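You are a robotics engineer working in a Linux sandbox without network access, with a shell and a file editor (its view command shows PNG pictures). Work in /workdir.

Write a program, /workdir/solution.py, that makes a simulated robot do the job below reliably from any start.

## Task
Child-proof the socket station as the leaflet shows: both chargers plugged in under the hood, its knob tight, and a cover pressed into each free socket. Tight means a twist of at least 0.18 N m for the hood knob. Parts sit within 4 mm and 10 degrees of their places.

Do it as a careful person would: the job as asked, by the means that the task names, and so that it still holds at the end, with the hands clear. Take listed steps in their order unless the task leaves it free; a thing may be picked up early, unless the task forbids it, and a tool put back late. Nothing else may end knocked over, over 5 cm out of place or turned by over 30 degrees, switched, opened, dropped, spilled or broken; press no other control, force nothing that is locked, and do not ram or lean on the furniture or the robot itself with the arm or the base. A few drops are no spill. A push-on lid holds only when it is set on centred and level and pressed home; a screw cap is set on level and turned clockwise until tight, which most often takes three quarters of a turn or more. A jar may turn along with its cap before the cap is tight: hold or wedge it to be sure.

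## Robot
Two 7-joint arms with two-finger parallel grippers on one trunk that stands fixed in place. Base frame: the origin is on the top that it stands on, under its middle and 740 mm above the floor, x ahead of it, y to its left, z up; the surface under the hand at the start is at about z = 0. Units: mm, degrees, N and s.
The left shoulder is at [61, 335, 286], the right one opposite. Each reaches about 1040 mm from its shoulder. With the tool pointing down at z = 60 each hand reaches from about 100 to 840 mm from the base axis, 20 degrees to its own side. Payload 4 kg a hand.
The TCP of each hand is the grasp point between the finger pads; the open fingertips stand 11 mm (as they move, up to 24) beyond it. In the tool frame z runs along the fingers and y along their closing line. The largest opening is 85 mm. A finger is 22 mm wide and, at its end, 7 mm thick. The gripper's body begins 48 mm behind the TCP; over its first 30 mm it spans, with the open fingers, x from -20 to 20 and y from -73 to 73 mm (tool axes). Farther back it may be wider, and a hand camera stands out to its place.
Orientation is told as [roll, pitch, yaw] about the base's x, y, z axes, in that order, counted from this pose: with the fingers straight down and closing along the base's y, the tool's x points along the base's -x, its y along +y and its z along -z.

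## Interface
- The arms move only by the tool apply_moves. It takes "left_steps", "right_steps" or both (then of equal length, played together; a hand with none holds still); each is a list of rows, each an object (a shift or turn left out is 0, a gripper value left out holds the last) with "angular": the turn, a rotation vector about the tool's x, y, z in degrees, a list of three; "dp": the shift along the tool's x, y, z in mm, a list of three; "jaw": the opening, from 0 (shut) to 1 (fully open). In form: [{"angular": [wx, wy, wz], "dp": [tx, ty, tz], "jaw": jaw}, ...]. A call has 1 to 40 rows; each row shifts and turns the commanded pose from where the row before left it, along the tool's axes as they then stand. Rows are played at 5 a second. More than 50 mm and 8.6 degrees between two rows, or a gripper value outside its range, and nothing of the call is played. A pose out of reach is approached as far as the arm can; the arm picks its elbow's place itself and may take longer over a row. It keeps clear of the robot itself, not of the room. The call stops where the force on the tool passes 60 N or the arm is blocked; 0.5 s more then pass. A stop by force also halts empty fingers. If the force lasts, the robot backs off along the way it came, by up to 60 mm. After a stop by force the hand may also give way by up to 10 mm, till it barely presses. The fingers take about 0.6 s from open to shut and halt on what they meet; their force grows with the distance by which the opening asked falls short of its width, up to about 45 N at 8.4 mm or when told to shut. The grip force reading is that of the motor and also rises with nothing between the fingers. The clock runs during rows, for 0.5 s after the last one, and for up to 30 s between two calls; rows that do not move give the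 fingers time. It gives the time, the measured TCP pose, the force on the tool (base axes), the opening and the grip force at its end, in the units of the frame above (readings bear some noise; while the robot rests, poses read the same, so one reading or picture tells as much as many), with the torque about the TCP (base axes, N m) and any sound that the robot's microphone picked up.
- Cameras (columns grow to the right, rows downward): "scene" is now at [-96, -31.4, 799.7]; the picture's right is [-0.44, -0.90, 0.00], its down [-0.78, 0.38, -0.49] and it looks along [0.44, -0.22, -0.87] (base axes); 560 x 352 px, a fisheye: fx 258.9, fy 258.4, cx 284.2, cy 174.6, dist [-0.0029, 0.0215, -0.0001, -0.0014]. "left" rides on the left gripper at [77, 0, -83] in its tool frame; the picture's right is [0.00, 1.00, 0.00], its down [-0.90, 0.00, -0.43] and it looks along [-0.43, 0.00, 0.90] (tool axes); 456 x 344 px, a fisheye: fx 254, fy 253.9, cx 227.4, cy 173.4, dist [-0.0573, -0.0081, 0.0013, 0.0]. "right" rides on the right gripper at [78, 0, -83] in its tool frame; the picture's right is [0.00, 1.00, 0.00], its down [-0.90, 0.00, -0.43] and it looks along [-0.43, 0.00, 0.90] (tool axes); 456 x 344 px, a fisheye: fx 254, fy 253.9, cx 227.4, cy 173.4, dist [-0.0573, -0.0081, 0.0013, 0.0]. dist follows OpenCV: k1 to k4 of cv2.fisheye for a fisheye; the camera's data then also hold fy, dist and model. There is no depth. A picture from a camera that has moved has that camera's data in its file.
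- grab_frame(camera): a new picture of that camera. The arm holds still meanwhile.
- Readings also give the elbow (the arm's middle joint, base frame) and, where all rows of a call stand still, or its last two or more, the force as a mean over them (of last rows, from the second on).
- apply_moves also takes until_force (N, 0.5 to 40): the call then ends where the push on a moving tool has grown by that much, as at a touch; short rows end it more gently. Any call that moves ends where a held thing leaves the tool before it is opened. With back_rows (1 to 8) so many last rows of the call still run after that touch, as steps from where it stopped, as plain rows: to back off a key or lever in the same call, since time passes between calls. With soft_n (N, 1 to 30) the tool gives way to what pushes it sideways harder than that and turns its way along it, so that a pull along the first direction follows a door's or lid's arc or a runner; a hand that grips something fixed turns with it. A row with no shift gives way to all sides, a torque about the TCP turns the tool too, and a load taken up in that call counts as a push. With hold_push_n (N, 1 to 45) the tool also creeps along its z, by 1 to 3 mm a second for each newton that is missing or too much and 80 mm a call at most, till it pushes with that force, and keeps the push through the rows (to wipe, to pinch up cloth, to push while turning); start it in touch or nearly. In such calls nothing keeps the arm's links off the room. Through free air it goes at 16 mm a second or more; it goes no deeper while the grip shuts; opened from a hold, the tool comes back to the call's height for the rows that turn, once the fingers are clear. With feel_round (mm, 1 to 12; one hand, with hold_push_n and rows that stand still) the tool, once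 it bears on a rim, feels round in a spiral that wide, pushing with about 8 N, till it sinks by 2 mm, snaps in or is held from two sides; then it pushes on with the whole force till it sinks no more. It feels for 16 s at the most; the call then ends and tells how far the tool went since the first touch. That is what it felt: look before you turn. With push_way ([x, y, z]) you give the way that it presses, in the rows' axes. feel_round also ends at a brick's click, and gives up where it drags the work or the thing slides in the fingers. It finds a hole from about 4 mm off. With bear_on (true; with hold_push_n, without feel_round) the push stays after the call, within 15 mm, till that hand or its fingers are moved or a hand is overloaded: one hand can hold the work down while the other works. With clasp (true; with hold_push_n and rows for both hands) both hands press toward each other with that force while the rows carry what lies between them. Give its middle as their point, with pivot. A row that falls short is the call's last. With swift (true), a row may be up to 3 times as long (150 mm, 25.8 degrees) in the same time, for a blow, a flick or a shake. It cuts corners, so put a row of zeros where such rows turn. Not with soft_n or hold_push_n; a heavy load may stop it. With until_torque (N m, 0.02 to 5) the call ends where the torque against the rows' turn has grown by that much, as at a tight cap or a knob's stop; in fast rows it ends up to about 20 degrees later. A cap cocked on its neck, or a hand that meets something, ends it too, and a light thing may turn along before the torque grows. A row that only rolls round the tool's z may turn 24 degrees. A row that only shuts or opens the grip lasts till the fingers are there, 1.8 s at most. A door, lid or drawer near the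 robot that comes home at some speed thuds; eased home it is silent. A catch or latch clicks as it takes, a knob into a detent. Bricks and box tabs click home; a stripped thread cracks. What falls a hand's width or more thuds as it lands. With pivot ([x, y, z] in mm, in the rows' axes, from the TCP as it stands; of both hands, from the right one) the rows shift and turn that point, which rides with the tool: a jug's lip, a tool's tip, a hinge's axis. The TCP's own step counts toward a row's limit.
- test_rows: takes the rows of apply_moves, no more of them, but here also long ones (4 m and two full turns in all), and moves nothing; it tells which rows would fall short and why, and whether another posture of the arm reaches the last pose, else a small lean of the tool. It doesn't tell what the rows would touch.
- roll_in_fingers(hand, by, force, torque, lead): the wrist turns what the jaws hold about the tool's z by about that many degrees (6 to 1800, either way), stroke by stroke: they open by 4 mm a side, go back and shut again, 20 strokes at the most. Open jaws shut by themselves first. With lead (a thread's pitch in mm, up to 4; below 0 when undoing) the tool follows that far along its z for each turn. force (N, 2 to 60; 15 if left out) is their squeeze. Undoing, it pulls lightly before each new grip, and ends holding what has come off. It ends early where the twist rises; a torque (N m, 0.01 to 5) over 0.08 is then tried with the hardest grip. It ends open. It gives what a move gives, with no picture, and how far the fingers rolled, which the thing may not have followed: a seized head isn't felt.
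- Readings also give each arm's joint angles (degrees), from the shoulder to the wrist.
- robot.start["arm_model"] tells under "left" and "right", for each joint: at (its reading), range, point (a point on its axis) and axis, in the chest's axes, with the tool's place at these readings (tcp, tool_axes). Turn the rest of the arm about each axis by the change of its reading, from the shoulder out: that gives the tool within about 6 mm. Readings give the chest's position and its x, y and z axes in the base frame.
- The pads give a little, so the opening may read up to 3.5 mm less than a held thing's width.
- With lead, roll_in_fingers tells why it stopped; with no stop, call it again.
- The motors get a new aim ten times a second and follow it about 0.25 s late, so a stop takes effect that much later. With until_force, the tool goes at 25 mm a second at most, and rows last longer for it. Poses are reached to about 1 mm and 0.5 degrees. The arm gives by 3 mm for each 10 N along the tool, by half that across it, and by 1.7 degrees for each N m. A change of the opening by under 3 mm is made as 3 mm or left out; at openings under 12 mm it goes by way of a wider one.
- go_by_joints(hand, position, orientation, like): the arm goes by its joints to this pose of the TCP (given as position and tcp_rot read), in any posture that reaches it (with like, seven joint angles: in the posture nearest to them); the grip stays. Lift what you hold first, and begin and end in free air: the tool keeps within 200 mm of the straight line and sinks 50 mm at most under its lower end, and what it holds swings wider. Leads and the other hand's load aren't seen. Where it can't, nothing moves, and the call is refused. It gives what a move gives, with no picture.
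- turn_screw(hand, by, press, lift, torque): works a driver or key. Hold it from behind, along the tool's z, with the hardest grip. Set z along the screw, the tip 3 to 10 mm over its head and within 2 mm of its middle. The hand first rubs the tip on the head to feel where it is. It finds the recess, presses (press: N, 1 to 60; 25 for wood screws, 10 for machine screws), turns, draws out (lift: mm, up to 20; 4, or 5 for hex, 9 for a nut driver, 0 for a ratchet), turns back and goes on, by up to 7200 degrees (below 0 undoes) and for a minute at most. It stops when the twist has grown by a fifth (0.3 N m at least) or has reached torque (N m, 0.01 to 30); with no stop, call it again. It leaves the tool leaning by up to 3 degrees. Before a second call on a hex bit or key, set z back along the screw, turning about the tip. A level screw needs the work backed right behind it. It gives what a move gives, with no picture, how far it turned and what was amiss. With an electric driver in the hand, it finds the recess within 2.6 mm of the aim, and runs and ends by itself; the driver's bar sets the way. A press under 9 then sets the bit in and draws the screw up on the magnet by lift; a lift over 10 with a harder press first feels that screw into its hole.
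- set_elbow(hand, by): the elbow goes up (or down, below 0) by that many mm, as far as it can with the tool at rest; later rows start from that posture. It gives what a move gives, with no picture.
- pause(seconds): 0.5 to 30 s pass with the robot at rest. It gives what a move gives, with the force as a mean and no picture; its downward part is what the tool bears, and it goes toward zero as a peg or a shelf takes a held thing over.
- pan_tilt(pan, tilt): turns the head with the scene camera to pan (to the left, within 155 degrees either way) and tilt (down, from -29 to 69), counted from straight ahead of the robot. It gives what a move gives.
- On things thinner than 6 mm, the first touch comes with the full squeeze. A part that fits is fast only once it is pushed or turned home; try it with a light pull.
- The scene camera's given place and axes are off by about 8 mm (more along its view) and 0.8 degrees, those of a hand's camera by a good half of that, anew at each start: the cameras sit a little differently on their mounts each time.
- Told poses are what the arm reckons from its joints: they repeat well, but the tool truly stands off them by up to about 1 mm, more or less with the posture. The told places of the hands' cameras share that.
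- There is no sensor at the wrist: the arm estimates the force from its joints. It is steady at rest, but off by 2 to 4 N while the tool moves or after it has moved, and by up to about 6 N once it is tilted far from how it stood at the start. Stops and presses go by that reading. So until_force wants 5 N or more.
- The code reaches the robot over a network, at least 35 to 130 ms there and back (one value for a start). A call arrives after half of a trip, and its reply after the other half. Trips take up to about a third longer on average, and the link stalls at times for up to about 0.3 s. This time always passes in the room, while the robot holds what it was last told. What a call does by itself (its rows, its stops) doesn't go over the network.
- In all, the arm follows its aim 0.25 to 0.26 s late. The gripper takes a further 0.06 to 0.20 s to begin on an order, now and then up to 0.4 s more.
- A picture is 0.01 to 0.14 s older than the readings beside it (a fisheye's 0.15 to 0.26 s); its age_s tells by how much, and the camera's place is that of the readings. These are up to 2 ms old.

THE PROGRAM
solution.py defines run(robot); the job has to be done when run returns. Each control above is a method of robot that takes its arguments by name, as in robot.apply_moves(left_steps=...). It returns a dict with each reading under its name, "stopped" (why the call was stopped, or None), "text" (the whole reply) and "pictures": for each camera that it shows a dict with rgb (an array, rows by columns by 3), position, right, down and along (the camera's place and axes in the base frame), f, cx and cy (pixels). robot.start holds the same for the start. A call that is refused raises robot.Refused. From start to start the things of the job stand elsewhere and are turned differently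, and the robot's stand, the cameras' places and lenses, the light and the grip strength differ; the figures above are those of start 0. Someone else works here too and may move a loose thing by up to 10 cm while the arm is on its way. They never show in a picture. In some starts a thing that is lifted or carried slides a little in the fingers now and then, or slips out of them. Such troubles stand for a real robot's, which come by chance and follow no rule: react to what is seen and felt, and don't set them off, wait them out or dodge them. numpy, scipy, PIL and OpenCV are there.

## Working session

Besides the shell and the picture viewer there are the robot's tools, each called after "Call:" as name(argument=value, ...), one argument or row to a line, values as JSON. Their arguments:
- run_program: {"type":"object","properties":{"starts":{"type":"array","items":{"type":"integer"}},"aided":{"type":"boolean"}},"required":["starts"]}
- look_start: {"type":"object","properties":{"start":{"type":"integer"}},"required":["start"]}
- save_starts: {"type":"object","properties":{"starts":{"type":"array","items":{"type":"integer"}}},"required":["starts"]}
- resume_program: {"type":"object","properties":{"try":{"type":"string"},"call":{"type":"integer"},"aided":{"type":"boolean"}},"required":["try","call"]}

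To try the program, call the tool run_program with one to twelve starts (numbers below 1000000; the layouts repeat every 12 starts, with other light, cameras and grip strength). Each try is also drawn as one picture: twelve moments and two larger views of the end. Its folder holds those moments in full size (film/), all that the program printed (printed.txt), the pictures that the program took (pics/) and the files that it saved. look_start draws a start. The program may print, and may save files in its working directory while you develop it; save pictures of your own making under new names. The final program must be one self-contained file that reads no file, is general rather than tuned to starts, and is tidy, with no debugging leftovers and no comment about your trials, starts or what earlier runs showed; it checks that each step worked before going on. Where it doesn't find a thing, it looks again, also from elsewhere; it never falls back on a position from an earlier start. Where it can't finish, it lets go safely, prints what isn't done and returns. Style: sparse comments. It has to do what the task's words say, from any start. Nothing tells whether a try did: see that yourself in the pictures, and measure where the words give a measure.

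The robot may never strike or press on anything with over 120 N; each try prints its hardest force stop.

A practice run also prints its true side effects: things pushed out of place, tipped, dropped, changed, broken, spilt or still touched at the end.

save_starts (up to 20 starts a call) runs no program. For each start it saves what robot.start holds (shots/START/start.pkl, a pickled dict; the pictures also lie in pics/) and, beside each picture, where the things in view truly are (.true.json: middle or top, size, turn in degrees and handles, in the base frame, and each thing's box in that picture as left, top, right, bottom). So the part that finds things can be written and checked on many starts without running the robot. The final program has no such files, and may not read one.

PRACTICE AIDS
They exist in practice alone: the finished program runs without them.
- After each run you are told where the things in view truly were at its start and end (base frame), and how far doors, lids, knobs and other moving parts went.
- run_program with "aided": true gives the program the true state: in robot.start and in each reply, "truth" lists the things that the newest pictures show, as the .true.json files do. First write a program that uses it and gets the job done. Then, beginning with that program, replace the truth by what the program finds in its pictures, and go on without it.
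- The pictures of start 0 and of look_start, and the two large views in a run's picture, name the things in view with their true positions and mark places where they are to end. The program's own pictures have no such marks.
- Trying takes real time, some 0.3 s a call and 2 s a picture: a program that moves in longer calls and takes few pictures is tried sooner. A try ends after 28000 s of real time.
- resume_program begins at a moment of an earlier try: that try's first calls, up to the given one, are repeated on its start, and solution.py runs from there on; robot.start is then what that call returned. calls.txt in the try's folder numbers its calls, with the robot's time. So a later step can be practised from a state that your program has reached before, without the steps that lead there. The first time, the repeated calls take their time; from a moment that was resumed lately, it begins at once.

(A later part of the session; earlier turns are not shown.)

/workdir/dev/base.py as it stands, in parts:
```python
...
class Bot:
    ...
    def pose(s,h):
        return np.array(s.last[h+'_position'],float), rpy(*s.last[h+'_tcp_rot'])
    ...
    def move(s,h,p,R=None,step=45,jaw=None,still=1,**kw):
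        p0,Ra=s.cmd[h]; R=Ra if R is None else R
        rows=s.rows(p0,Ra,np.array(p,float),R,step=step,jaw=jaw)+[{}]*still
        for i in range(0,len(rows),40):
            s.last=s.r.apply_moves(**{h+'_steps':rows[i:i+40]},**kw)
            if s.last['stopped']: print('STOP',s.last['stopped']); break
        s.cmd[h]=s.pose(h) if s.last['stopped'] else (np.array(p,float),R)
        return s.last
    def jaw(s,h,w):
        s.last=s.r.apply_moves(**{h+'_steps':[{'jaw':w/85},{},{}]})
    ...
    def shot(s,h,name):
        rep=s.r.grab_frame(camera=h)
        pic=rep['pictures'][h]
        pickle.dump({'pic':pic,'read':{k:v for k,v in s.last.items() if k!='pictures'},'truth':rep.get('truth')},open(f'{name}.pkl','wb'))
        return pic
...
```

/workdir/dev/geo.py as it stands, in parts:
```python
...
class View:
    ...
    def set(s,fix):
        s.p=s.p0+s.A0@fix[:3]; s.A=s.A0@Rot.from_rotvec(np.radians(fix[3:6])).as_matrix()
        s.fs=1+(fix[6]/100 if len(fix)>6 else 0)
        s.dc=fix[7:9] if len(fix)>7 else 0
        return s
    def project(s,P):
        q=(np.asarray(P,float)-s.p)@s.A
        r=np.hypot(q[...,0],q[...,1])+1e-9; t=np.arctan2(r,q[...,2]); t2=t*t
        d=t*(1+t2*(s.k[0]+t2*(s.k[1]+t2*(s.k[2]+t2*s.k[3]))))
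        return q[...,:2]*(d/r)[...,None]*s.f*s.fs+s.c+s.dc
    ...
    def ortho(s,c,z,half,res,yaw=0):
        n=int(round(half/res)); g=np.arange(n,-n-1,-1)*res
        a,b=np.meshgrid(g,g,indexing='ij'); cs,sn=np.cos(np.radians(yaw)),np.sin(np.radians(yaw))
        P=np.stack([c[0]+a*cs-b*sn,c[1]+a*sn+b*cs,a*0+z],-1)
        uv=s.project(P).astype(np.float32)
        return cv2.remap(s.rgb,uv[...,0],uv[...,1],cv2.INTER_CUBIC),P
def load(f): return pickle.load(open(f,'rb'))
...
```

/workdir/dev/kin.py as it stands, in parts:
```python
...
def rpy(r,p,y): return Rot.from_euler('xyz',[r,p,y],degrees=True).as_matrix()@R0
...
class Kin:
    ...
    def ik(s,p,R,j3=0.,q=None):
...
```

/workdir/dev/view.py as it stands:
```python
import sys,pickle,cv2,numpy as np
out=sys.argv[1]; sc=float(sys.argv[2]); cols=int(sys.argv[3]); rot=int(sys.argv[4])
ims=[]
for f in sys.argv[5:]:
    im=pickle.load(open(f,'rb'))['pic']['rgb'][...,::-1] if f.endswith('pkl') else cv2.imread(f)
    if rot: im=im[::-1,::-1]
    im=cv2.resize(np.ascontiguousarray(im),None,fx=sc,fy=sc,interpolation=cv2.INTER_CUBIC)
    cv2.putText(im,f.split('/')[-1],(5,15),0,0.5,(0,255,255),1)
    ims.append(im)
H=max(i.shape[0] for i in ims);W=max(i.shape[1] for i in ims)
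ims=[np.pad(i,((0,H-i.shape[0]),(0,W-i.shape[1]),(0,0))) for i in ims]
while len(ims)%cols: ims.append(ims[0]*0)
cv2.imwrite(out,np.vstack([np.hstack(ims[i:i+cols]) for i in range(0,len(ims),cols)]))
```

Call:
run_program(
  starts=[1],
)

```text
start 1: the program ran to its end; ended at 135 s after 134 calls; force stops 0; side effects: bar hood is still touched; picture: runs/007_start1/film.png
truly, at the start (base frame, mm): charger hood middle [379.0, 328.0, 25.0], turned -95.0 degrees; wall charger middle [342.0, 212.0, 34.0], turned -96.0 degrees; wall charger middle [287.0, 218.0, 34.0], turned -96.0 degrees; socket cover middle [231.0, 223.0, 21.0], turned -96.0 degrees; socket cover middle [175.0, 229.0, 21.0], turned -96.0 degrees; socket cover middle [358.0, -336.0, 21.0], turned -88.0 degrees; socket cover middle [302.0, -338.0, 21.0], turned -88.0 degrees; socket cover middle [246.0, -340.0, 21.0], turned -88.0 degrees; socket cover middle [191.0, -342.0, 21.0], turned -88.0 degrees; hood knob middle [289.0, 311.0, 9.0], turned 172.0 degrees; socket leaflet middle [561.0, 24.0, 133.0], turned -85.0 degrees; plug rail middle [274.0, -339.0, 11.0], turned -88.0 degrees; plug rail middle [259.0, 221.0, 11.0], turned -96.0 degrees
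truly, at the end (base frame, mm): charger hood middle [420.0, 62.0, 332.0], turned -90.0 degrees; wall charger middle [342.0, 212.0, 34.0], turned -96.0 degrees; wall charger middle [287.0, 218.0, 34.0], turned -96.0 degrees; socket cover middle [231.0, 223.0, 21.0], turned -96.0 degrees; socket cover middle [175.0, 229.0, 21.0], turned -96.0 degrees; socket cover middle [358.0, -336.0, 21.0], turned -88.0 degrees; socket cover middle [302.0, -338.0, 21.0], turned -88.0 degrees; socket cover middle [246.0, -340.0, 21.0], turned -88.0 degrees; socket cover middle [191.0, -342.0, 21.0], turned -88.0 degrees; hood knob middle [289.0, 312.0, 9.0], turned 170.0 degrees; socket leaflet middle [561.0, 24.0, 133.0], turned -85.0 degrees; plug rail middle [259.0, 221.0, 11.0], turned -96.0 degrees; plug rail middle [274.0, -339.0, 11.0], turned -88.0 degrees
down 14.7 [231.0, 222.6, 46.4] [-0.1, 0.0, -5.9] F [-0.2, -0.1, -0.1] M [-0.05, -0.07, 0.0] w 50.4 0.1 [69.6, 51.8, -5.9, 75.8, 5.8, 52.7, 97.3] []
grip 16.1 [231.1, 222.7, 46.4] [0.0, 0.0, -5.9] F [-0.2, -0.1, 0.3] M [-0.06, -0.07, 0.0] w 32.7 47.9 [69.6, 51.8, -5.9, 75.8, 5.8, 52.7, 97.3] []
up 18.1 [230.8, 222.9, 150.1] [0.0, 0.0, -5.9] F [-0.1, -0.9, 0.2] M [0.12, -0.1, -0.03] w 32.7 48.1 [69.5, 44.3, -6.3, 70.0, 4.8, 66.0, 98.1] []
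view 25.0 [345.0, 20.1, 255.0] [80.2, 0.0, 180.0] F [-0.1, -0.4, -0.5] M [-0.19, -0.47, 0.09] w 85.2 0.1 [-22.4, 42.5, -31.7, 136.4, -89.1, 59.3, 84.4] []
back 41.6 [231.2, 223.1, 47.8] [0.0, 0.0, -6.1] F [0.1, -0.2, 1.1] M [0.04, -0.07, 0.1] w 32.7 47.6 [66.0, 52.4, -12.7, 75.6, 12.6, 53.4, 92.5] []
down 47.4 [287.3, 217.5, 55.3] [0.0, 0.0, -6.1] F [0.2, -0.7, 1.2] M [0.02, -0.12, 0.25] w 52.8 0.0 [60.7, 53.4, -13.2, 71.6, 12.7, 56.4, 98.1] []
grip 49.0 [287.3, 217.5, 55.6] [0.0, 0.0, -6.1] F [0.3, -0.7, 1.4] M [0.03, -0.1, 0.25] w 36.0 48.1 [60.7, 53.4, -13.2, 71.6, 12.7, 56.4, 98.1] []
up 50.8 [286.5, 218.2, 150.8] [0.0, 0.0, -6.1] F [-0.4, 0.0, -0.5] M [-0.12, -0.13, -0.09] w 36.0 47.9 [60.9, 46.9, -13.7, 65.9, 10.6, 68.4, 99.7] []
view 57.5 [344.5, 19.4, 255.1] [80.1, 0.0, 179.8] F [1.6, -1.4, 0.0] M [-0.11, -0.22, -0.26] w 85.2 0.1 [-24.5, 43.6, -35.0, 136.2, -88.8, 56.7, 84.0] []
back 73.4 [287.8, 217.8, 55.7] [0.3, 0.0, -6.0] F [0.2, -1.6, 0.8] M [0.21, 0.03, 0.15] w 36.0 47.7 [61.2, 53.1, -12.2, 71.9, 11.6, 55.8, 98.9] []
down 79.8 [289.3, 310.9, 28.0] [0.0, 0.2, -0.1] F [0.5, -1.8, 0.0] M [0.2, 0.02, 0.03] w 49.5 0.0 [66.2, 67.9, -12.6, 43.5, 12.2, 69.7, 104.6] []
grip 81.4 [289.2, 310.7, 27.8] [0.0, 0.2, -0.1] F [0.4, -1.8, 0.1] M [0.18, 0.0, 0.04] w 29.7 47.8 [66.2, 67.9, -12.6, 43.5, 12.2, 69.6, 104.6] []
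up 83.6 [289.3, 310.8, 151.0] [0.0, 0.2, -0.1] F [-0.7, -1.3, 0.8] M [0.22, -0.06, -0.03] w 29.7 47.8 [66.7, 61.8, -13.6, 34.0, 11.8, 85.2, 105.7] []
view 90.8 [344.5, 19.4, 254.6] [80.1, 0.1, 180.0] F [1.3, -2.0, -0.6] M [-0.29, -0.4, -0.14] w 85.2 0.1 [-25.2, 44.1, -36.1, 136.4, -89.1, 55.9, 84.6] []
back 107.8 [289.1, 311.3, 27.7] [0.1, 0.0, 0.1] F [-0.3, -0.5, 0.6] M [0.01, -0.13, 0.2] w 29.7 48.0 [66.3, 67.7, -12.4, 43.8, 12.3, 69.3, 104.6] []
grip 119.1 [378.6, 327.6, 50.2] [0.0, 0.0, 175.1] F [-0.9, -2.3, -0.6] M [0.3, -0.1, -0.04] w 54.0 47.9 [-3.4, 29.5, -4.7, 129.6, 6.5, 21.1, -1.9] []
```

```bash
cd /workdir; D=$(ls -d runs/* | tail -1); cat $D/printed.txt | cut -c1-250;  python3 dev/view.py dev/v1.png 0.75 6 1 $D/cover_*.pkl $D/charger_*.pkl $D/knob_*.pkl $D/hood_*.pkl
```

```text
down 14.7 [231.0, 222.6, 46.4] [-0.1, 0.0, -5.9] F [-0.2, -0.1, -0.1] M [-0.05, -0.07, 0.0] w 50.4 0.1 [69.6, 51.8, -5.9, 75.8, 5.8, 52.7, 97.3] []
grip 16.1 [231.1, 222.7, 46.4] [0.0, 0.0, -5.9] F [-0.2, -0.1, 0.3] M [-0.06, -0.07, 0.0] w 32.7 47.9 [69.6, 51.8, -5.9, 75.8, 5.8, 52.7, 97.3] []
up 18.1 [230.8, 222.9, 150.1] [0.0, 0.0, -5.9] F [-0.1, -0.9, 0.2] M [0.12, -0.1, -0.03] w 32.7 48.1 [69.5, 44.3, -6.3, 70.0, 4.8, 66.0, 98.1] []
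view 25.0 [345.0, 20.1, 255.0] [80.2, 0.0, 180.0] F [-0.1, -0.4, -0.5] M [-0.19, -0.47, 0.09] w 85.2 0.1 [-22.4, 42.5, -31.7, 136.4, -89.1, 59.3, 84.4] []
back 41.6 [231.2, 223.1, 47.8] [0.0, 0.0, -6.1] F [0.1, -0.2, 1.1] M [0.04, -0.07, 0.1] w 32.7 47.6 [66.0, 52.4, -12.7, 75.6, 12.6, 53.4, 92.5] []
down 47.4 [287.3, 217.5, 55.3] [0.0, 0.0, -6.1] F [0.2, -0.7, 1.2] M [0.02, -0.12, 0.25] w 52.8 0.0 [60.7, 53.4, -13.2, 71.6, 12.7, 56.4, 98.1] []
grip 49.0 [287.3, 217.5, 55.6] [0.0, 0.0, -6.1] F [0.3, -0.7, 1.4] M [0.03, -0.1, 0.25] w 36.0 48.1 [60.7, 53.4, -13.2, 71.6, 12.7, 56.4, 98.1] []
up 50.8 [286.5, 218.2, 150.8] [0.0, 0.0, -6.1] F [-0.4, 0.0, -0.5] M [-0.12, -0.13, -0.09] w 36.0 47.9 [60.9, 46.9, -13.7, 65.9, 10.6, 68.4, 99.7] []
view 57.5 [344.5, 19.4, 255.1] [80.1, 0.0, 179.8] F [1.6, -1.4, 0.0] M [-0.11, -0.22, -0.26] w 85.2 0.1 [-24.5, 43.6, -35.0, 136.2, -88.8, 56.7, 84.0] []
back 73.4 [287.8, 217.8, 55.7] [0.3, 0.0, -6.0] F [0.2, -1.6, 0.8] M [0.21, 0.03, 0.15] w 36.0 47.7 [61.2, 53.1, -12.2, 71.9, 11.6, 55.8, 98.9] []
down 79.8 [289.3, 310.9, 28.0] [0.0, 0.2, -0.1] F [0.5, -1.8, 0.0] M [0.2, 0.02, 0.03] w 49.5 0.0 [66.2, 67.9, -12.6, 43.5, 12.2, 69.7, 104.6] []
grip 81.4 [289.2, 310.7, 27.8] [0.0, 0.2, -0.1] F [0.4, -1.8, 0.1] M [0.18, 0.0, 0.04] w 29.7 47.8 [66.2, 67.9, -12.6, 43.5, 12.2, 69.6, 104.6] []
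up 83.6 [289.3, 310.8, 151.0] [0.0, 0.2, -0.1] F [-0.7, -1.3, 0.8] M [0.22, -0.06, -0.03] w 29.7 47.8 [66.7, 61.8, -13.6, 34.0, 11.8, 85.2, 105.7] []
view 90.8 [344.5, 19.4, 254.6] [80.1, 0.1, 180.0] F [1.3, -2.0, -0.6] M [-0.29, -0.4, -0.14] w 85.2 0.1 [-25.2, 44.1, -36.1, 136.4, -89.1, 55.9, 84.6] []
back 107.8 [289.1, 311.3, 27.7] [0.1, 0.0, 0.1] F [-0.3, -0.5, 0.6] M [0.01, -0.13, 0.2] w 29.7 48.0 [66.3, 67.7, -12.4, 43.8, 12.3, 69.3, 104.6] []
grip 119.1 [378.6, 327.6, 50.2] [0.0, 0.0, 175.1] F [-0.9, -2.3, -0.6] M [0.3, -0.1, -0.04] w 54.0 47.9 [-3.4, 29.5, -4.7, 129.6, 6.5, 21.1, -1.9] []
```

View /workdir/dev/v1.png

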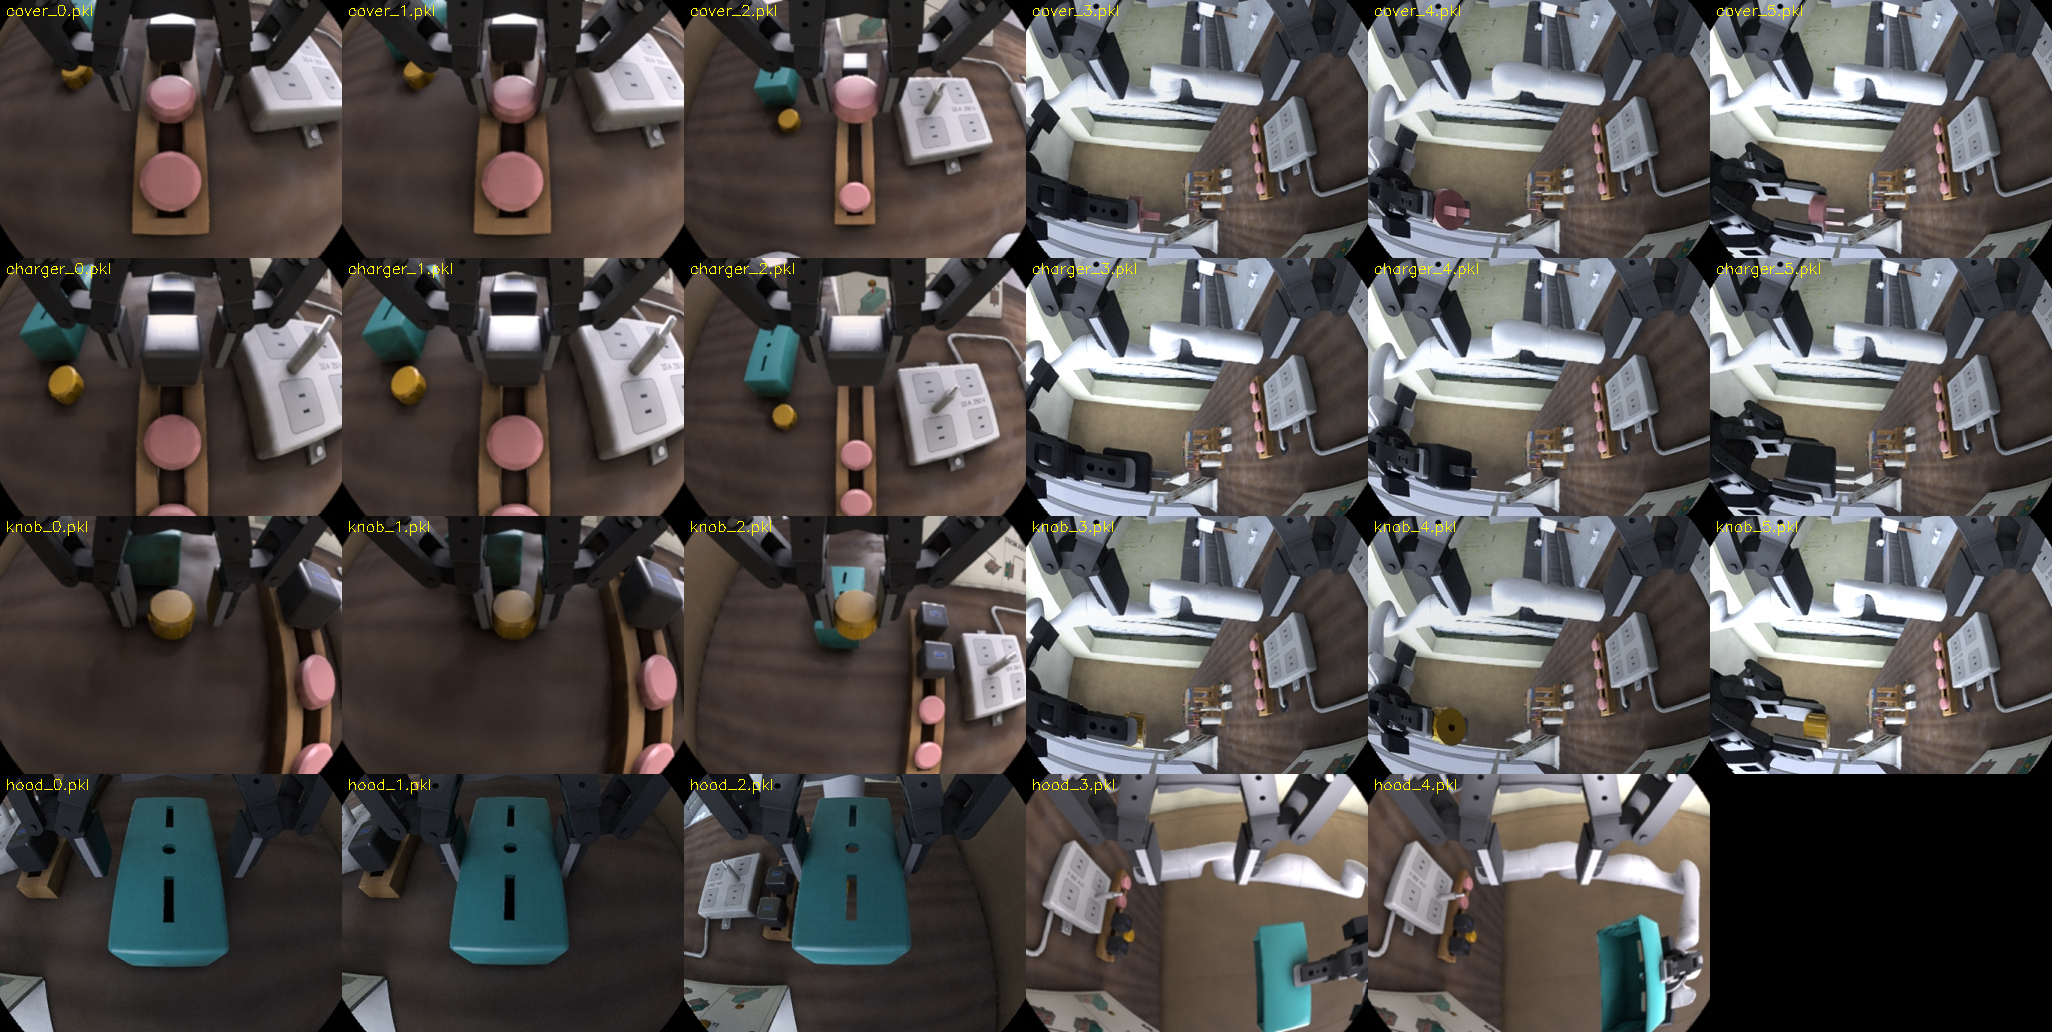

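```bash
cd /workdir; cat > dev/z1.py <<'E'
import sys; sys.path.insert(0,'dev')
from geo import *
from kin import rpy
D='runs/007_start1/'
fx={h:np.load(f'dev/fix_{h}.npy') for h in('left','right')}
rows=[]
def face(v,c,half,res,up=(0,0,1)):
    n=c-v.p; n/=np.linalg.norm(n); r=np.cross(n,up); r/=np.linalg.norm(r); u=np.cross(r,n)
    g=np.arange(-half,half,res); a,b=np.meshgrid(g,g)
    uv=v.project(c+a[...,None]*r-b[...,None]*u).astype(np.float32)
    im=cv2.remap(v.rgb,uv[...,0],uv[...,1],cv2.INTER_CUBIC)
    im=(255*(im/255.)**0.55).astype(np.uint8)
    for k in range(-half,half,5):
        q=int((k+half)/res); L=10 if k%10==0 else 5
        cv2.line(im,(q,0),(q,L),(255,0,0)); cv2.line(im,(0,q),(L,q),(255,0,0))
    return im
for n in('cover','charger','knob'):
    row=[]
    for i in (3,4,5):
        d=load(D+f'{n}_{i}.pkl'); r=d['read']; c=np.array(r['right_position'])+rpy(*r['right_tcp_rot'])[:,2]*25
        row.append(face(View(d['pic'],fx['left']),c,40,0.2))
    rows.append(np.hstack(row))
row=[]
for i in (3,4):
    d=load(D+f'hood_{i}.pkl'); r=d['read']; c=np.array(r['left_position'])+rpy(*r['left_tcp_rot'])[:,2]*25
    row.append(face(View(d['pic'],fx['right']),c,80,0.4))
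d=load('runs/005_start1/post1.pkl'); row.append(face(View(d['pic'],fx['right']),np.array([269.7,122.7,70]),40,0.2))
rows.append(np.hstack(row))
cv2.imwrite('dev/v1.png',np.vstack(rows)[...,::-1])
E
python3 dev/z1.py
```

```text
(no output)
```

View /workdir/dev/v1.png

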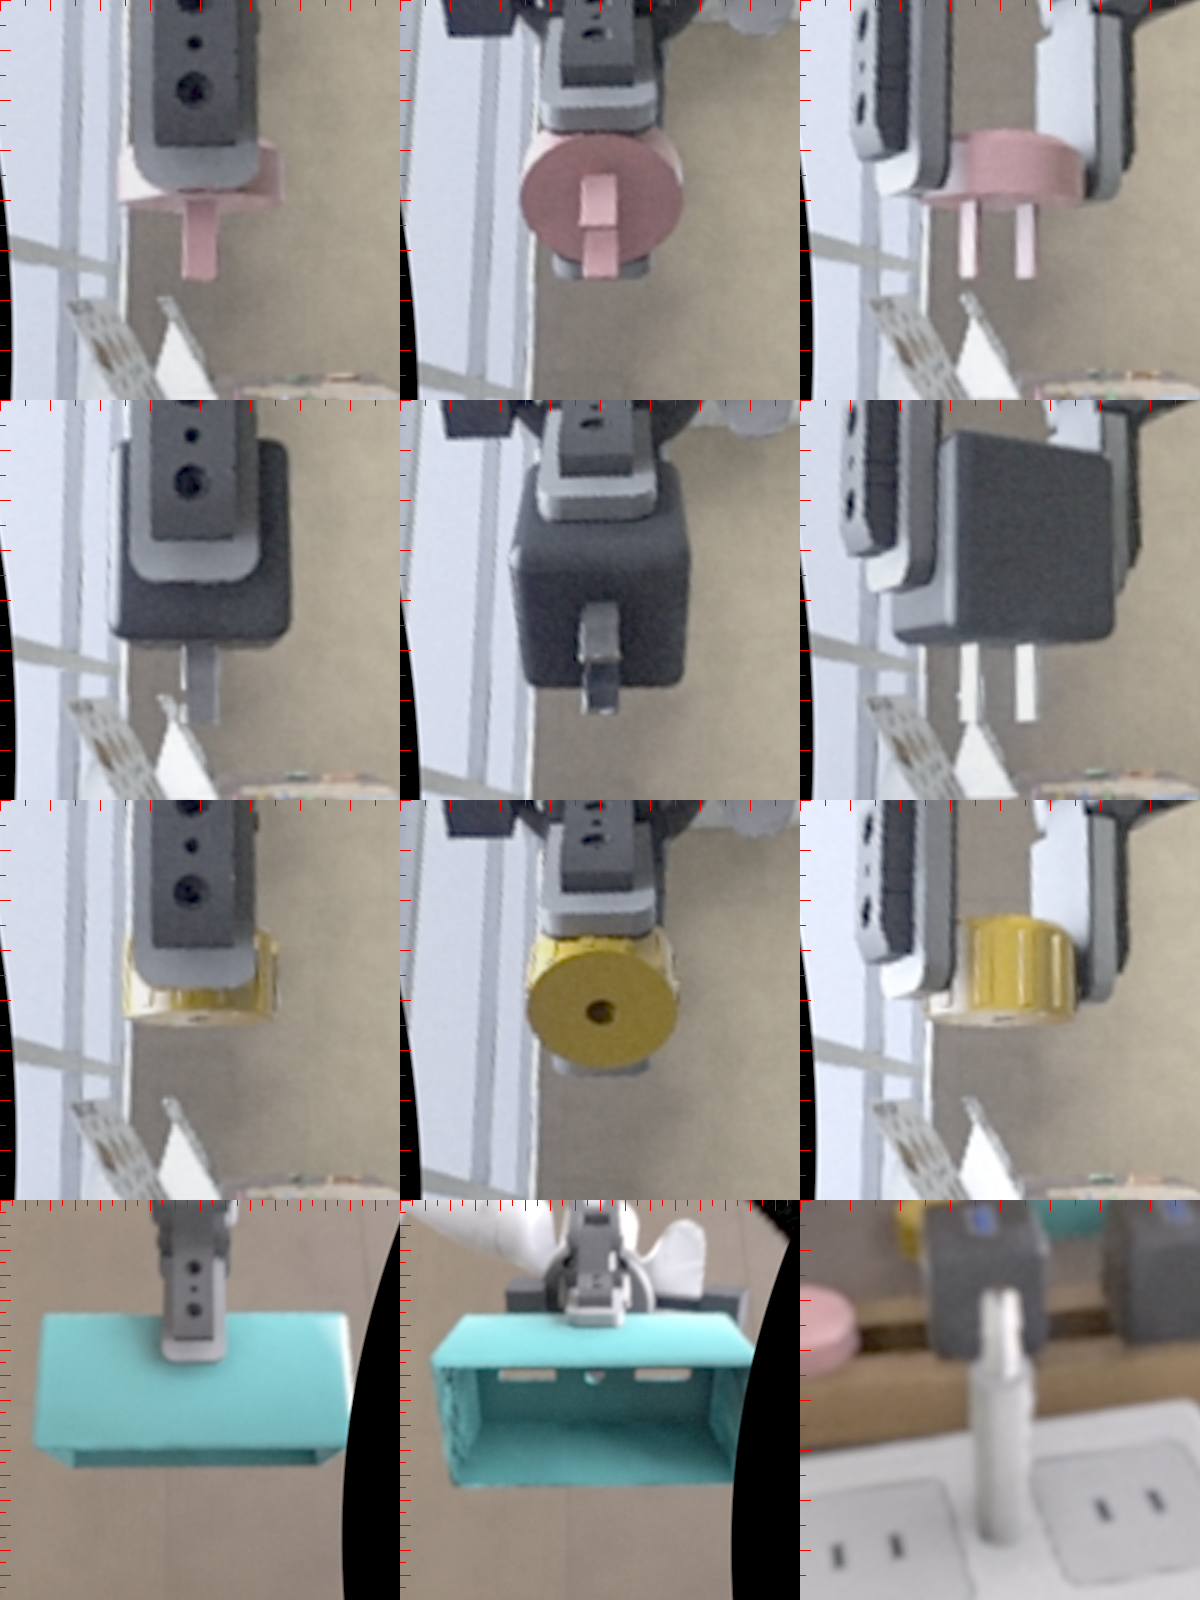

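Call:
save_starts(
  starts=[12,13,14,15,16,17,18,19,20,21,22,23,24,25,26,27,28,29,30,31],
)

```text
shots/12: start.pkl, pics/000_scene.true.json, pics/000_right.true.json, pics/000_left.true.json
shots/13: start.pkl, pics/000_scene.true.json, pics/000_right.true.json, pics/000_left.true.json
shots/14: start.pkl, pics/000_scene.true.json, pics/000_right.true.json, pics/000_left.true.json
shots/15: start.pkl, pics/000_scene.true.json, pics/000_right.true.json, pics/000_left.true.json
shots/16: start.pkl, pics/000_scene.true.json, pics/000_right.true.json, pics/000_left.true.json
shots/17: start.pkl, pics/000_scene.true.json, pics/000_right.true.json, pics/000_left.true.json
shots/18: start.pkl, pics/000_scene.true.json, pics/000_right.true.json, pics/000_left.true.json
shots/19: start.pkl, pics/000_scene.true.json, pics/000_right.true.json, pics/000_left.true.json
shots/20: start.pkl, pics/000_scene.true.json, pics/000_right.true.json, pics/000_left.true.json
shots/21: start.pkl, pics/000_scene.true.json, pics/000_right.true.json, pics/000_left.true.json
shots/22: start.pkl, pics/000_scene.true.json, pics/000_right.true.json, pics/000_left.true.json
shots/23: start.pkl, pics/000_scene.true.json, pics/000_right.true.json, pics/000_left.true.json
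shots/24: start.pkl, pics/000_scene.true.json, pics/000_right.true.json, pics/000_left.true.json
shots/25: start.pkl, pics/000_scene.true.json, pics/000_right.true.json, pics/000_left.true.json
shots/26: start.pkl, pics/000_scene.true.json, pics/000_right.true.json, pics/000_left.true.json
shots/27: start.pkl, pics/000_scene.true.json, pics/000_right.true.json, pics/000_left.true.json
shots/28: start.pkl, pics/000_scene.true.json, pics/000_right.true.json, pics/000_left.true.json
shots/29: start.pkl, pics/000_scene.true.json, pics/000_right.true.json, pics/000_left.true.json
shots/30: start.pkl, pics/000_scene.true.json, pics/000_right.true.json, pics/000_left.true.json
shots/31: start.pkl, pics/000_scene.true.json, pics/000_right.true.json, pics/000_left.true.json
```

```bash
cd /workdir; cat > dev/sheet2.py <<'E'
import pickle, numpy as np, cv2, json
ims=[]
for s in range(32):
    d=pickle.load(open(f'shots/{s}/start.pkl','rb'))
    im=np.ascontiguousarray(d['pictures']['left']['rgb'][:190][::-1,::-1])
    cv2.putText(im,str(s),(5,25),0,0.9,(255,255,0),2)
    ims.append(im)
    t=json.load(open(f'shots/{s}/pics/000_scene.true.json'))['things']
    print(s,[(x['centre'][:2],x['yaw']) for x in t if x['name'] in('charger hood','hood knob')],d['left_position'])
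cv2.imwrite(f'dev/v1.png',np.vstack([np.hstack(ims[r*4:r*4+4]) for r in range(8)])[...,::-1])
E
python3 dev/sheet2.py | sed -n '1,3p;13,15p;25,27p'
```

```text
0 [([371.0, 318.0], -106.0), ([77.0, 180.0], 156.0)] [352.6, 130.2, 371.6]
1 [([379.0, 328.0], -95.0), ([289.0, 311.0], 172.0)] [428.6, 167.8, 355.5]
2 [([353.0, 350.0], -108.0), ([157.0, 296.0], 157.0)] [479.8, 255.0, 300.7]
12 [([371.0, 318.0], -106.0), ([77.0, 180.0], 156.0)] [341.1, 158.5, 380.0]
13 [([379.0, 328.0], -95.0), ([289.0, 311.0], 172.0)] [436.1, 146.4, 342.4]
14 [([353.0, 349.0], -108.0), ([157.0, 296.0], 157.0)] [505.3, 200.1, 275.2]
24 [([371.0, 318.0], -106.0), ([77.0, 180.0], 156.0)] [434.5, 150.2, 329.8]
25 [([379.0, 328.0], -95.0), ([289.0, 311.0], 172.0)] [405.3, 218.2, 330.7]
26 [([353.0, 349.0], -108.0), ([157.0, 296.0], 157.0)] [420.1, 186.6, 347.5]
```

View /workdir/dev/v1.png

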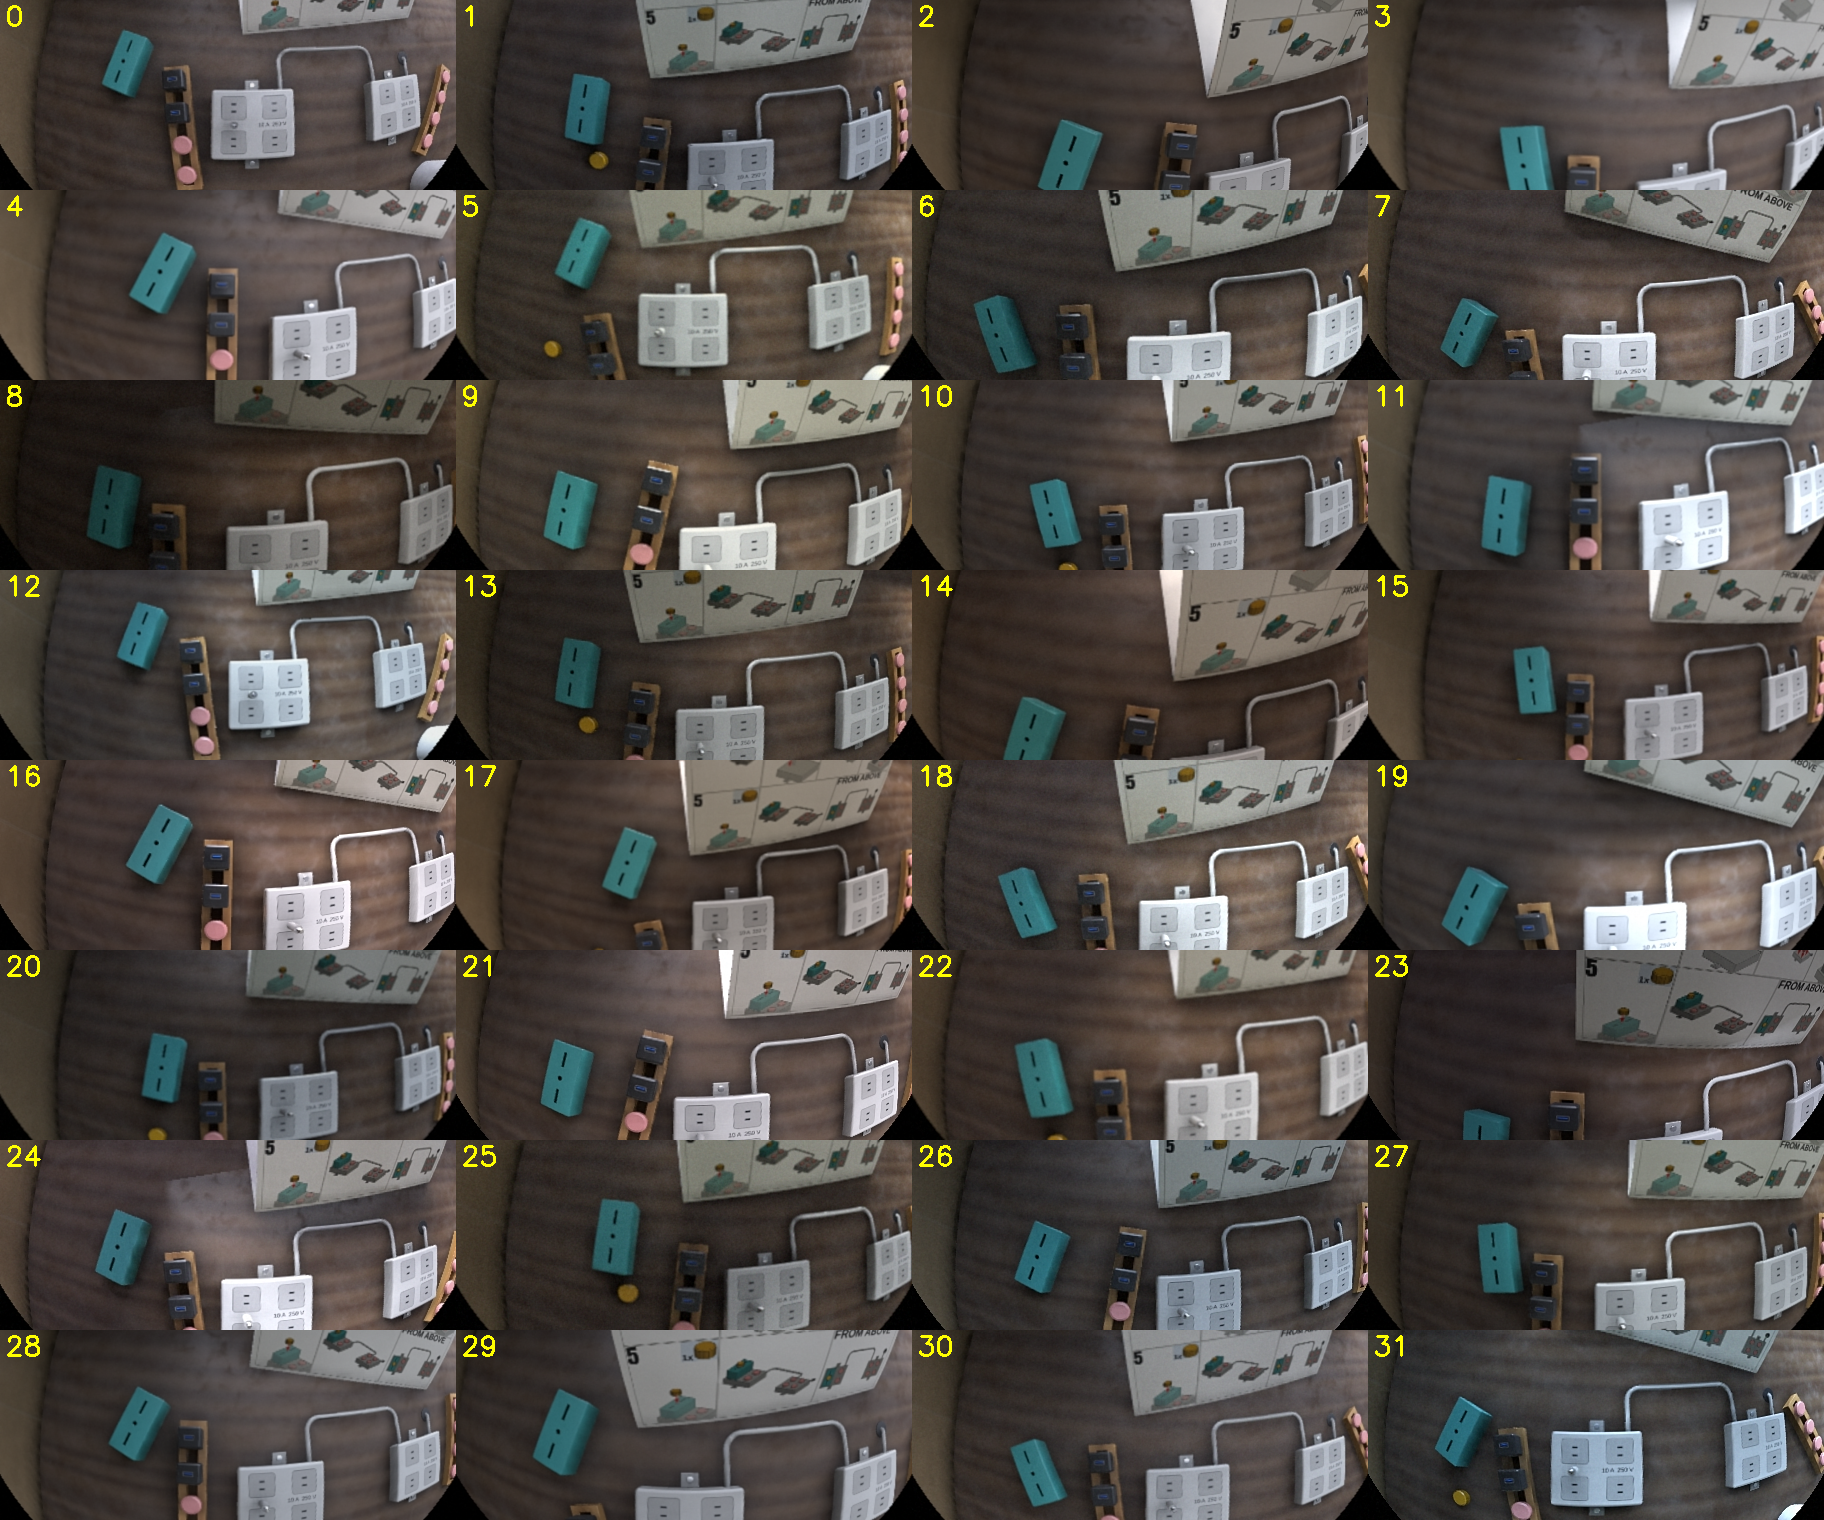

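```bash
cd /workdir; cat > dev/cal.py <<'E'
def slot_model(half):
    return np.array([[sx*30+d*6.35,sy*half] for sx in(1,-1) for sy in(1,-1) for d in (1,-1)])
def place(b,pts):
    c,s=np.cos(np.radians(b[3])),np.sin(np.radians(b[3]))
    return np.c_[b[0]+c*pts[:,0]-s*pts[:,1],b[1]+s*pts[:,0]+c*pts[:,1],np.full(len(pts),b[2])]
def slots(v,b,half,reach):
    res=0.4; out=[]
    g=np.arange(-12,13)*res; a,c=np.meshgrid(g[2:-2],np.arange(-16,17)*res,indexing='ij')
    T=-cv2.GaussianBlur(((abs(a)<1.1)&(abs(c)<3.75)).astype(np.float32),(0,0),1.8)
    for j,P in enumerate(place(b,slot_model(half))):
        im,G=v.ortho(P,P[2],reach+6.8,res,b[3])
        s=cv2.matchTemplate(im.astype(np.float32).mean(2),T,cv2.TM_CCOEFF_NORMED)
        n=int(reach/res); s[:s.shape[0]//2-n]=0; s[s.shape[0]//2+n+1:]=0
        i,k=np.unravel_index(s.argmax(),s.shape)
        if s[i,k]<0.8 or not(0<i<s.shape[0]-1 and 0<k<s.shape[1]-1): continue
        di=(s[i+1,k]-s[i-1,k])/(2*(2*s[i,k]-s[i+1,k]-s[i-1,k])); dk=(s[i,k+1]-s[i,k-1])/(2*(2*s[i,k]-s[i,k+1]-s[i,k-1]))
        i+=T.shape[0]//2;k+=T.shape[1]//2
        out.append((j,v.project(G[i,k]+di*(G[i+1,k]-G[i,k])+dk*(G[i,k+1]-G[i,k]))))
    return out
def calibrate(vs,b,half):
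    x=np.r_[np.zeros(6),b]
    for reach in (6,2):
        ob=[(v,j,uv) for v in vs for j,uv in slots(v.set(x[:6]),x[6:],half,reach)]
        def res(x):
            X=place(x[6:],slot_model(half))
            for v in vs: v.set(x[:6])
            return np.concatenate([v.project(X[j])-uv for v,j,uv in ob]+[[(x[8]-34)*0.5],x[:3]/30,x[3:6]/3])
        r=least_squares(res,x,loss='soft_l1',f_scale=0.4); x=r.x
        print('cal',len(ob),x,np.sqrt((r.fun**2).mean()))
    return x[:6],x[6:]
E
cat dev/base.py dev/kin.py dev/geo.py dev/cal.py > dev/exp.py; cat >> dev/exp.py <<'E'
np.set_printoptions(precision=2,suppress=True,linewidth=170)
class X(Bot):
    def jgo(b,h,p,e,j3=0):
        q,err=Kin(b.r.start,h).ik(np.array(p,float),rpy(*e),j3)
        b.last=b.r.go_by_joints(hand=h,position=list(p),orientation=list(e),like=q.tolist()); b.cmd[h]=(np.array(p,float),rpy(*e))
    def mv(b,h,p,R=None,**kw):
        R=b.cmd[h][1] if R is None else R
        t=b.r.test_rows(**{h+'_steps':b.rows(*b.cmd[h],np.array(p,float),R)})
        if 'every row' not in t['text']: print(p,t['text']); raise SystemExit
        b.move(h,p,R,**kw)
    def p2(b,tag,h='right'):
        r=b.last; print(tag,r['time'],r[h+'_position'],r[h+'_tcp_rot'],'F',r[h+'_contact_force'],'M',r[h+'_moment'],'w',r[h+'_width'],[l[:200] for l in r['text'].split('\n') if not any(l.startswith(k) for k in('left_','right_','left joints','right joints','time','chest','head','stopped in'))])
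E
cp dev/exp.py solution.py; cat >> solution.py <<'E'
def run(robot):
    b=X(robot); h='right'
    b.jgo('left',[430,420,500],[0,0,180])
    b.jgo('right',[350,-100,300],[0,0,0])
    c=np.array([270,89,34.]); vs=[]
    for yaw,pitch,d in ((0,0,190),(-45,25,190),(-90,0,190),(-135,25,190),(-178,0,190)):
        R=rpy(0,pitch,yaw); b.mv(h,c-d*(R@[-.43,0,.9])-R@[77,0,-83],R,still=2)
        vs.append(View(b.shot(h,f'cal{-yaw}')))
    fix,blk=calibrate(vs,np.array([269.7,88.7,34,0]),34)
    b.mv(h,[270,150,170],rpy(0,0,-90))
    R=rpy(0,0,-6); p=[231,223,47]
    b.mv(h,[p[0],p[1],150],R,jaw=50/85); b.mv(h,p,R,step=20); b.jaw(h,0); b.mv(h,[p[0],p[1],150],R,step=20)
    S=place(blk,np.array([[-30,-34.]]))[0]; print('socket',S)
    b.mv(h,[S[0],S[1],150],rpy(0,0,-90+blk[3]))
    for dx,dy,dw in ((0,0,0),(0.7,0,0),(-0.7,0,0),(1.4,0,0),(-1.4,0,0),(2.2,0,0),(-2.2,0,0),(0,0.7,0),(0,-0.7,0),(0,1.4,0),(0,-1.4,0),(0,2.2,0),(0,-2.2,0),(0,0,4),(0,0,-4),(0,0,8),(0,0,12)):
        R=rpy(0,0,-90+blk[3]+dw)
        b.move(h,[S[0]+dx+4,S[1]+dy+4,90],R)
        b.move(h,[S[0]+dx,S[1]+dy,77],R,step=5); p0=b.pose(h)[0]
        b.move(h,[S[0]+dx,S[1]+dy,70],R,step=1,until_force=6)
        b.p2(f'{dx} {dy} {dw} start {p0-S}')
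        b.move(h,[S[0]+dx,S[1]+dy,90],R,step=5)
    R=rpy(0,0,-90+blk[3])
    b.move(h,[S[0],S[1],77],R,step=5)
    for z in (72,70,68,66,64,62,60,58,56,54,52,50):
        b.move(h,[S[0],S[1],z],R,step=1,still=2); b.p2(f'push {z}')
        if b.last['stopped']: break
    b.shot(h,'in0'); b.jaw(h,50); b.p2('open'); b.shot(h,'in1')
    b.mv(h,[S[0],S[1],150]); b.shot(h,'in2')
E
```

```text
(no output)
```

Call:
run_program(
  starts=[1],
)

```text
start 1: the program ran to its end; ended at 160 s after 115 calls; force stops 0; side effects: none; picture: runs/009_start1/film.png
truly, at the start (base frame, mm): charger hood middle [379.0, 328.0, 25.0], turned -95.0 degrees; wall charger middle [342.0, 212.0, 34.0], turned -96.0 degrees; wall charger middle [287.0, 218.0, 34.0], turned -96.0 degrees; socket cover middle [231.0, 223.0, 21.0], turned -96.0 degrees; socket cover middle [175.0, 229.0, 21.0], turned -96.0 degrees; socket cover middle [358.0, -336.0, 21.0], turned -88.0 degrees; socket cover middle [302.0, -338.0, 21.0], turned -88.0 degrees; socket cover middle [246.0, -340.0, 21.0], turned -88.0 degrees; socket cover middle [191.0, -342.0, 21.0], turned -88.0 degrees; hood knob middle [289.0, 311.0, 9.0], turned 172.0 degrees; socket leaflet middle [561.0, 24.0, 133.0], turned -85.0 degrees; plug rail middle [274.0, -339.0, 11.0], turned -88.0 degrees; plug rail middle [259.0, 221.0, 11.0], turned -96.0 degrees
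truly, at the end (base frame, mm): charger hood middle [379.0, 328.0, 25.0], turned -95.0 degrees; wall charger middle [342.0, 212.0, 34.0], turned -96.0 degrees; wall charger middle [287.0, 217.0, 34.0], turned -96.0 degrees; socket cover middle [240.0, 55.0, 33.0], turned 180.0 degrees; socket cover middle [175.0, 229.0, 21.0], turned -96.0 degrees; socket cover middle [358.0, -336.0, 21.0], turned -88.0 degrees; socket cover middle [302.0, -338.0, 21.0], turned -88.0 degrees; socket cover middle [246.0, -340.0, 21.0], turned -88.0 degrees; socket cover middle [191.0, -342.0, 21.0], turned -88.0 degrees; hood knob middle [289.0, 311.0, 9.0], turned 172.0 degrees; plug rail middle [259.0, 220.0, 11.0], turned -96.0 degrees; socket leaflet middle [561.0, 24.0, 133.0], turned -85.0 degrees; plug rail middle [274.0, -339.0, 11.0], turned -88.0 degrees
 0 start [ 0.73 -1.83 41.77] 112.6 [239.9, 54.0, 71.7] [-0.1, 0.3, -90.0] F [-0.1, 1.7, 4.1] M [0.17, -0.06, 0.14] w 32.4 []
STOP stopped in row 8 (right hand): the force on the tool changed by as much as was asked; the commanded pose now lies on the row's line, as far along as the tool got
0 0 4 start [ 0.23  0.87 41.77] 118.7 [239.9, 54.4, 71.9] [-0.1, 0.1, -85.9] F [-0.8, 0.1, 2.4] M [-0.16, -0.2, 0.06] w 32.4 []
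0 0 -4 start [ 0.33 -0.23 41.67] 124.7 [239.8, 54.5, 72.1] [-0.1, -0.3, -94.0] F [0.0, -1.1, 5.0] M [-0.02, 0.04, 0.18] w 32.4 []
STOP stopped in row 8 (right hand): the force on the tool changed by as much as was asked; the commanded pose now lies on the row's line, as far along as the tool got
0 0 8 start [-0.17  0.07 41.37] 130.8 [240.0, 54.3, 72.7] [0.1, 0.1, -82.4] F [-0.6, -1.9, 2.0] M [0.19, -0.22, 0.13] w 32.4 []
STOP stopped in row 8 (right hand): the force on the tool changed by as much as was asked; the commanded pose now lies on the row's line, as far along as the tool got
0 0 12 start [ 0.03 -0.63 41.37] 136.7 [239.4, 54.3, 73.5] [0.2, 0.1, -78.1] F [0.7, -0.7, 1.2] M [0.15, 0.09, 0.11] w 32.4 []
push 72 141.6 [239.9, 54.7, 72.5] [0.1, 0.1, -90.0] F [0.2, -1.4, 1.7] M [0.19, -0.06, 0.13] w 32.4 []
push 70 142.9 [239.6, 54.4, 70.9] [0.1, 0.1, -89.9] F [-0.2, -1.5, 2.0] M [0.16, -0.06, 0.07] w 32.4 []
push 68 144.3 [239.6, 54.4, 70.5] [0.1, 0.1, -89.9] F [-0.6, -2.3, 5.5] M [0.13, -0.08, 0.08] w 32.4 []
push 66 145.6 [239.8, 54.4, 69.3] [0.1, 0.1, -89.9] F [-1.1, -2.6, 8.4] M [0.01, -0.13, 0.16] w 32.4 []
push 64 147.0 [239.8, 54.5, 66.9] [0.1, 0.1, -90.0] F [0.2, -2.6, 7.4] M [0.13, 0.07, 0.18] w 32.4 []
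push 62 148.3 [239.8, 54.6, 65.7] [0.1, 0.1, -90.0] F [0.3, -2.5, 9.7] M [0.03, 0.08, 0.16] w 32.4 []
push 60 149.7 [239.8, 54.6, 65.3] [0.1, 0.1, -90.0] F [-0.4, -3.6, 12.8] M [0.04, 0.08, 0.2] w 32.4 []
push 58 151.0 [239.8, 54.2, 64.5] [0.1, 0.1, -89.9] F [-1.4, -4.8, 16.3] M [0.06, -0.01, 0.23] w 32.4 []
push 56 152.4 [239.8, 54.2, 64.2] [0.0, 0.1, -89.9] F [-1.7, -5.1, 18.8] M [-0.04, 0.02, 0.27] w 32.4 []
push 54 153.7 [239.8, 54.4, 63.4] [0.0, 0.1, -89.9] F [-2.6, -6.4, 22.8] M [0.03, -0.01, 0.26] w 32.4 []
push 52 155.1 [239.8, 54.5, 63.1] [0.0, 0.1, -89.9] F [-3.2, -7.1, 26.1] M [0.01, -0.04, 0.27] w 32.4 []
push 50 156.4 [240.1, 54.4, 59.1] [0.0, 0.2, -90.0] F [-3.0, -6.8, 22.8] M [0.1, -0.03, 0.28] w 32.4 ['heard: snap']
open 158.2 [240.1, 54.4, 59.0] [-0.1, 0.2, -90.0] F [-0.7, -1.3, 1.6] M [0.22, -0.15, 0.23] w 50.1 []
```

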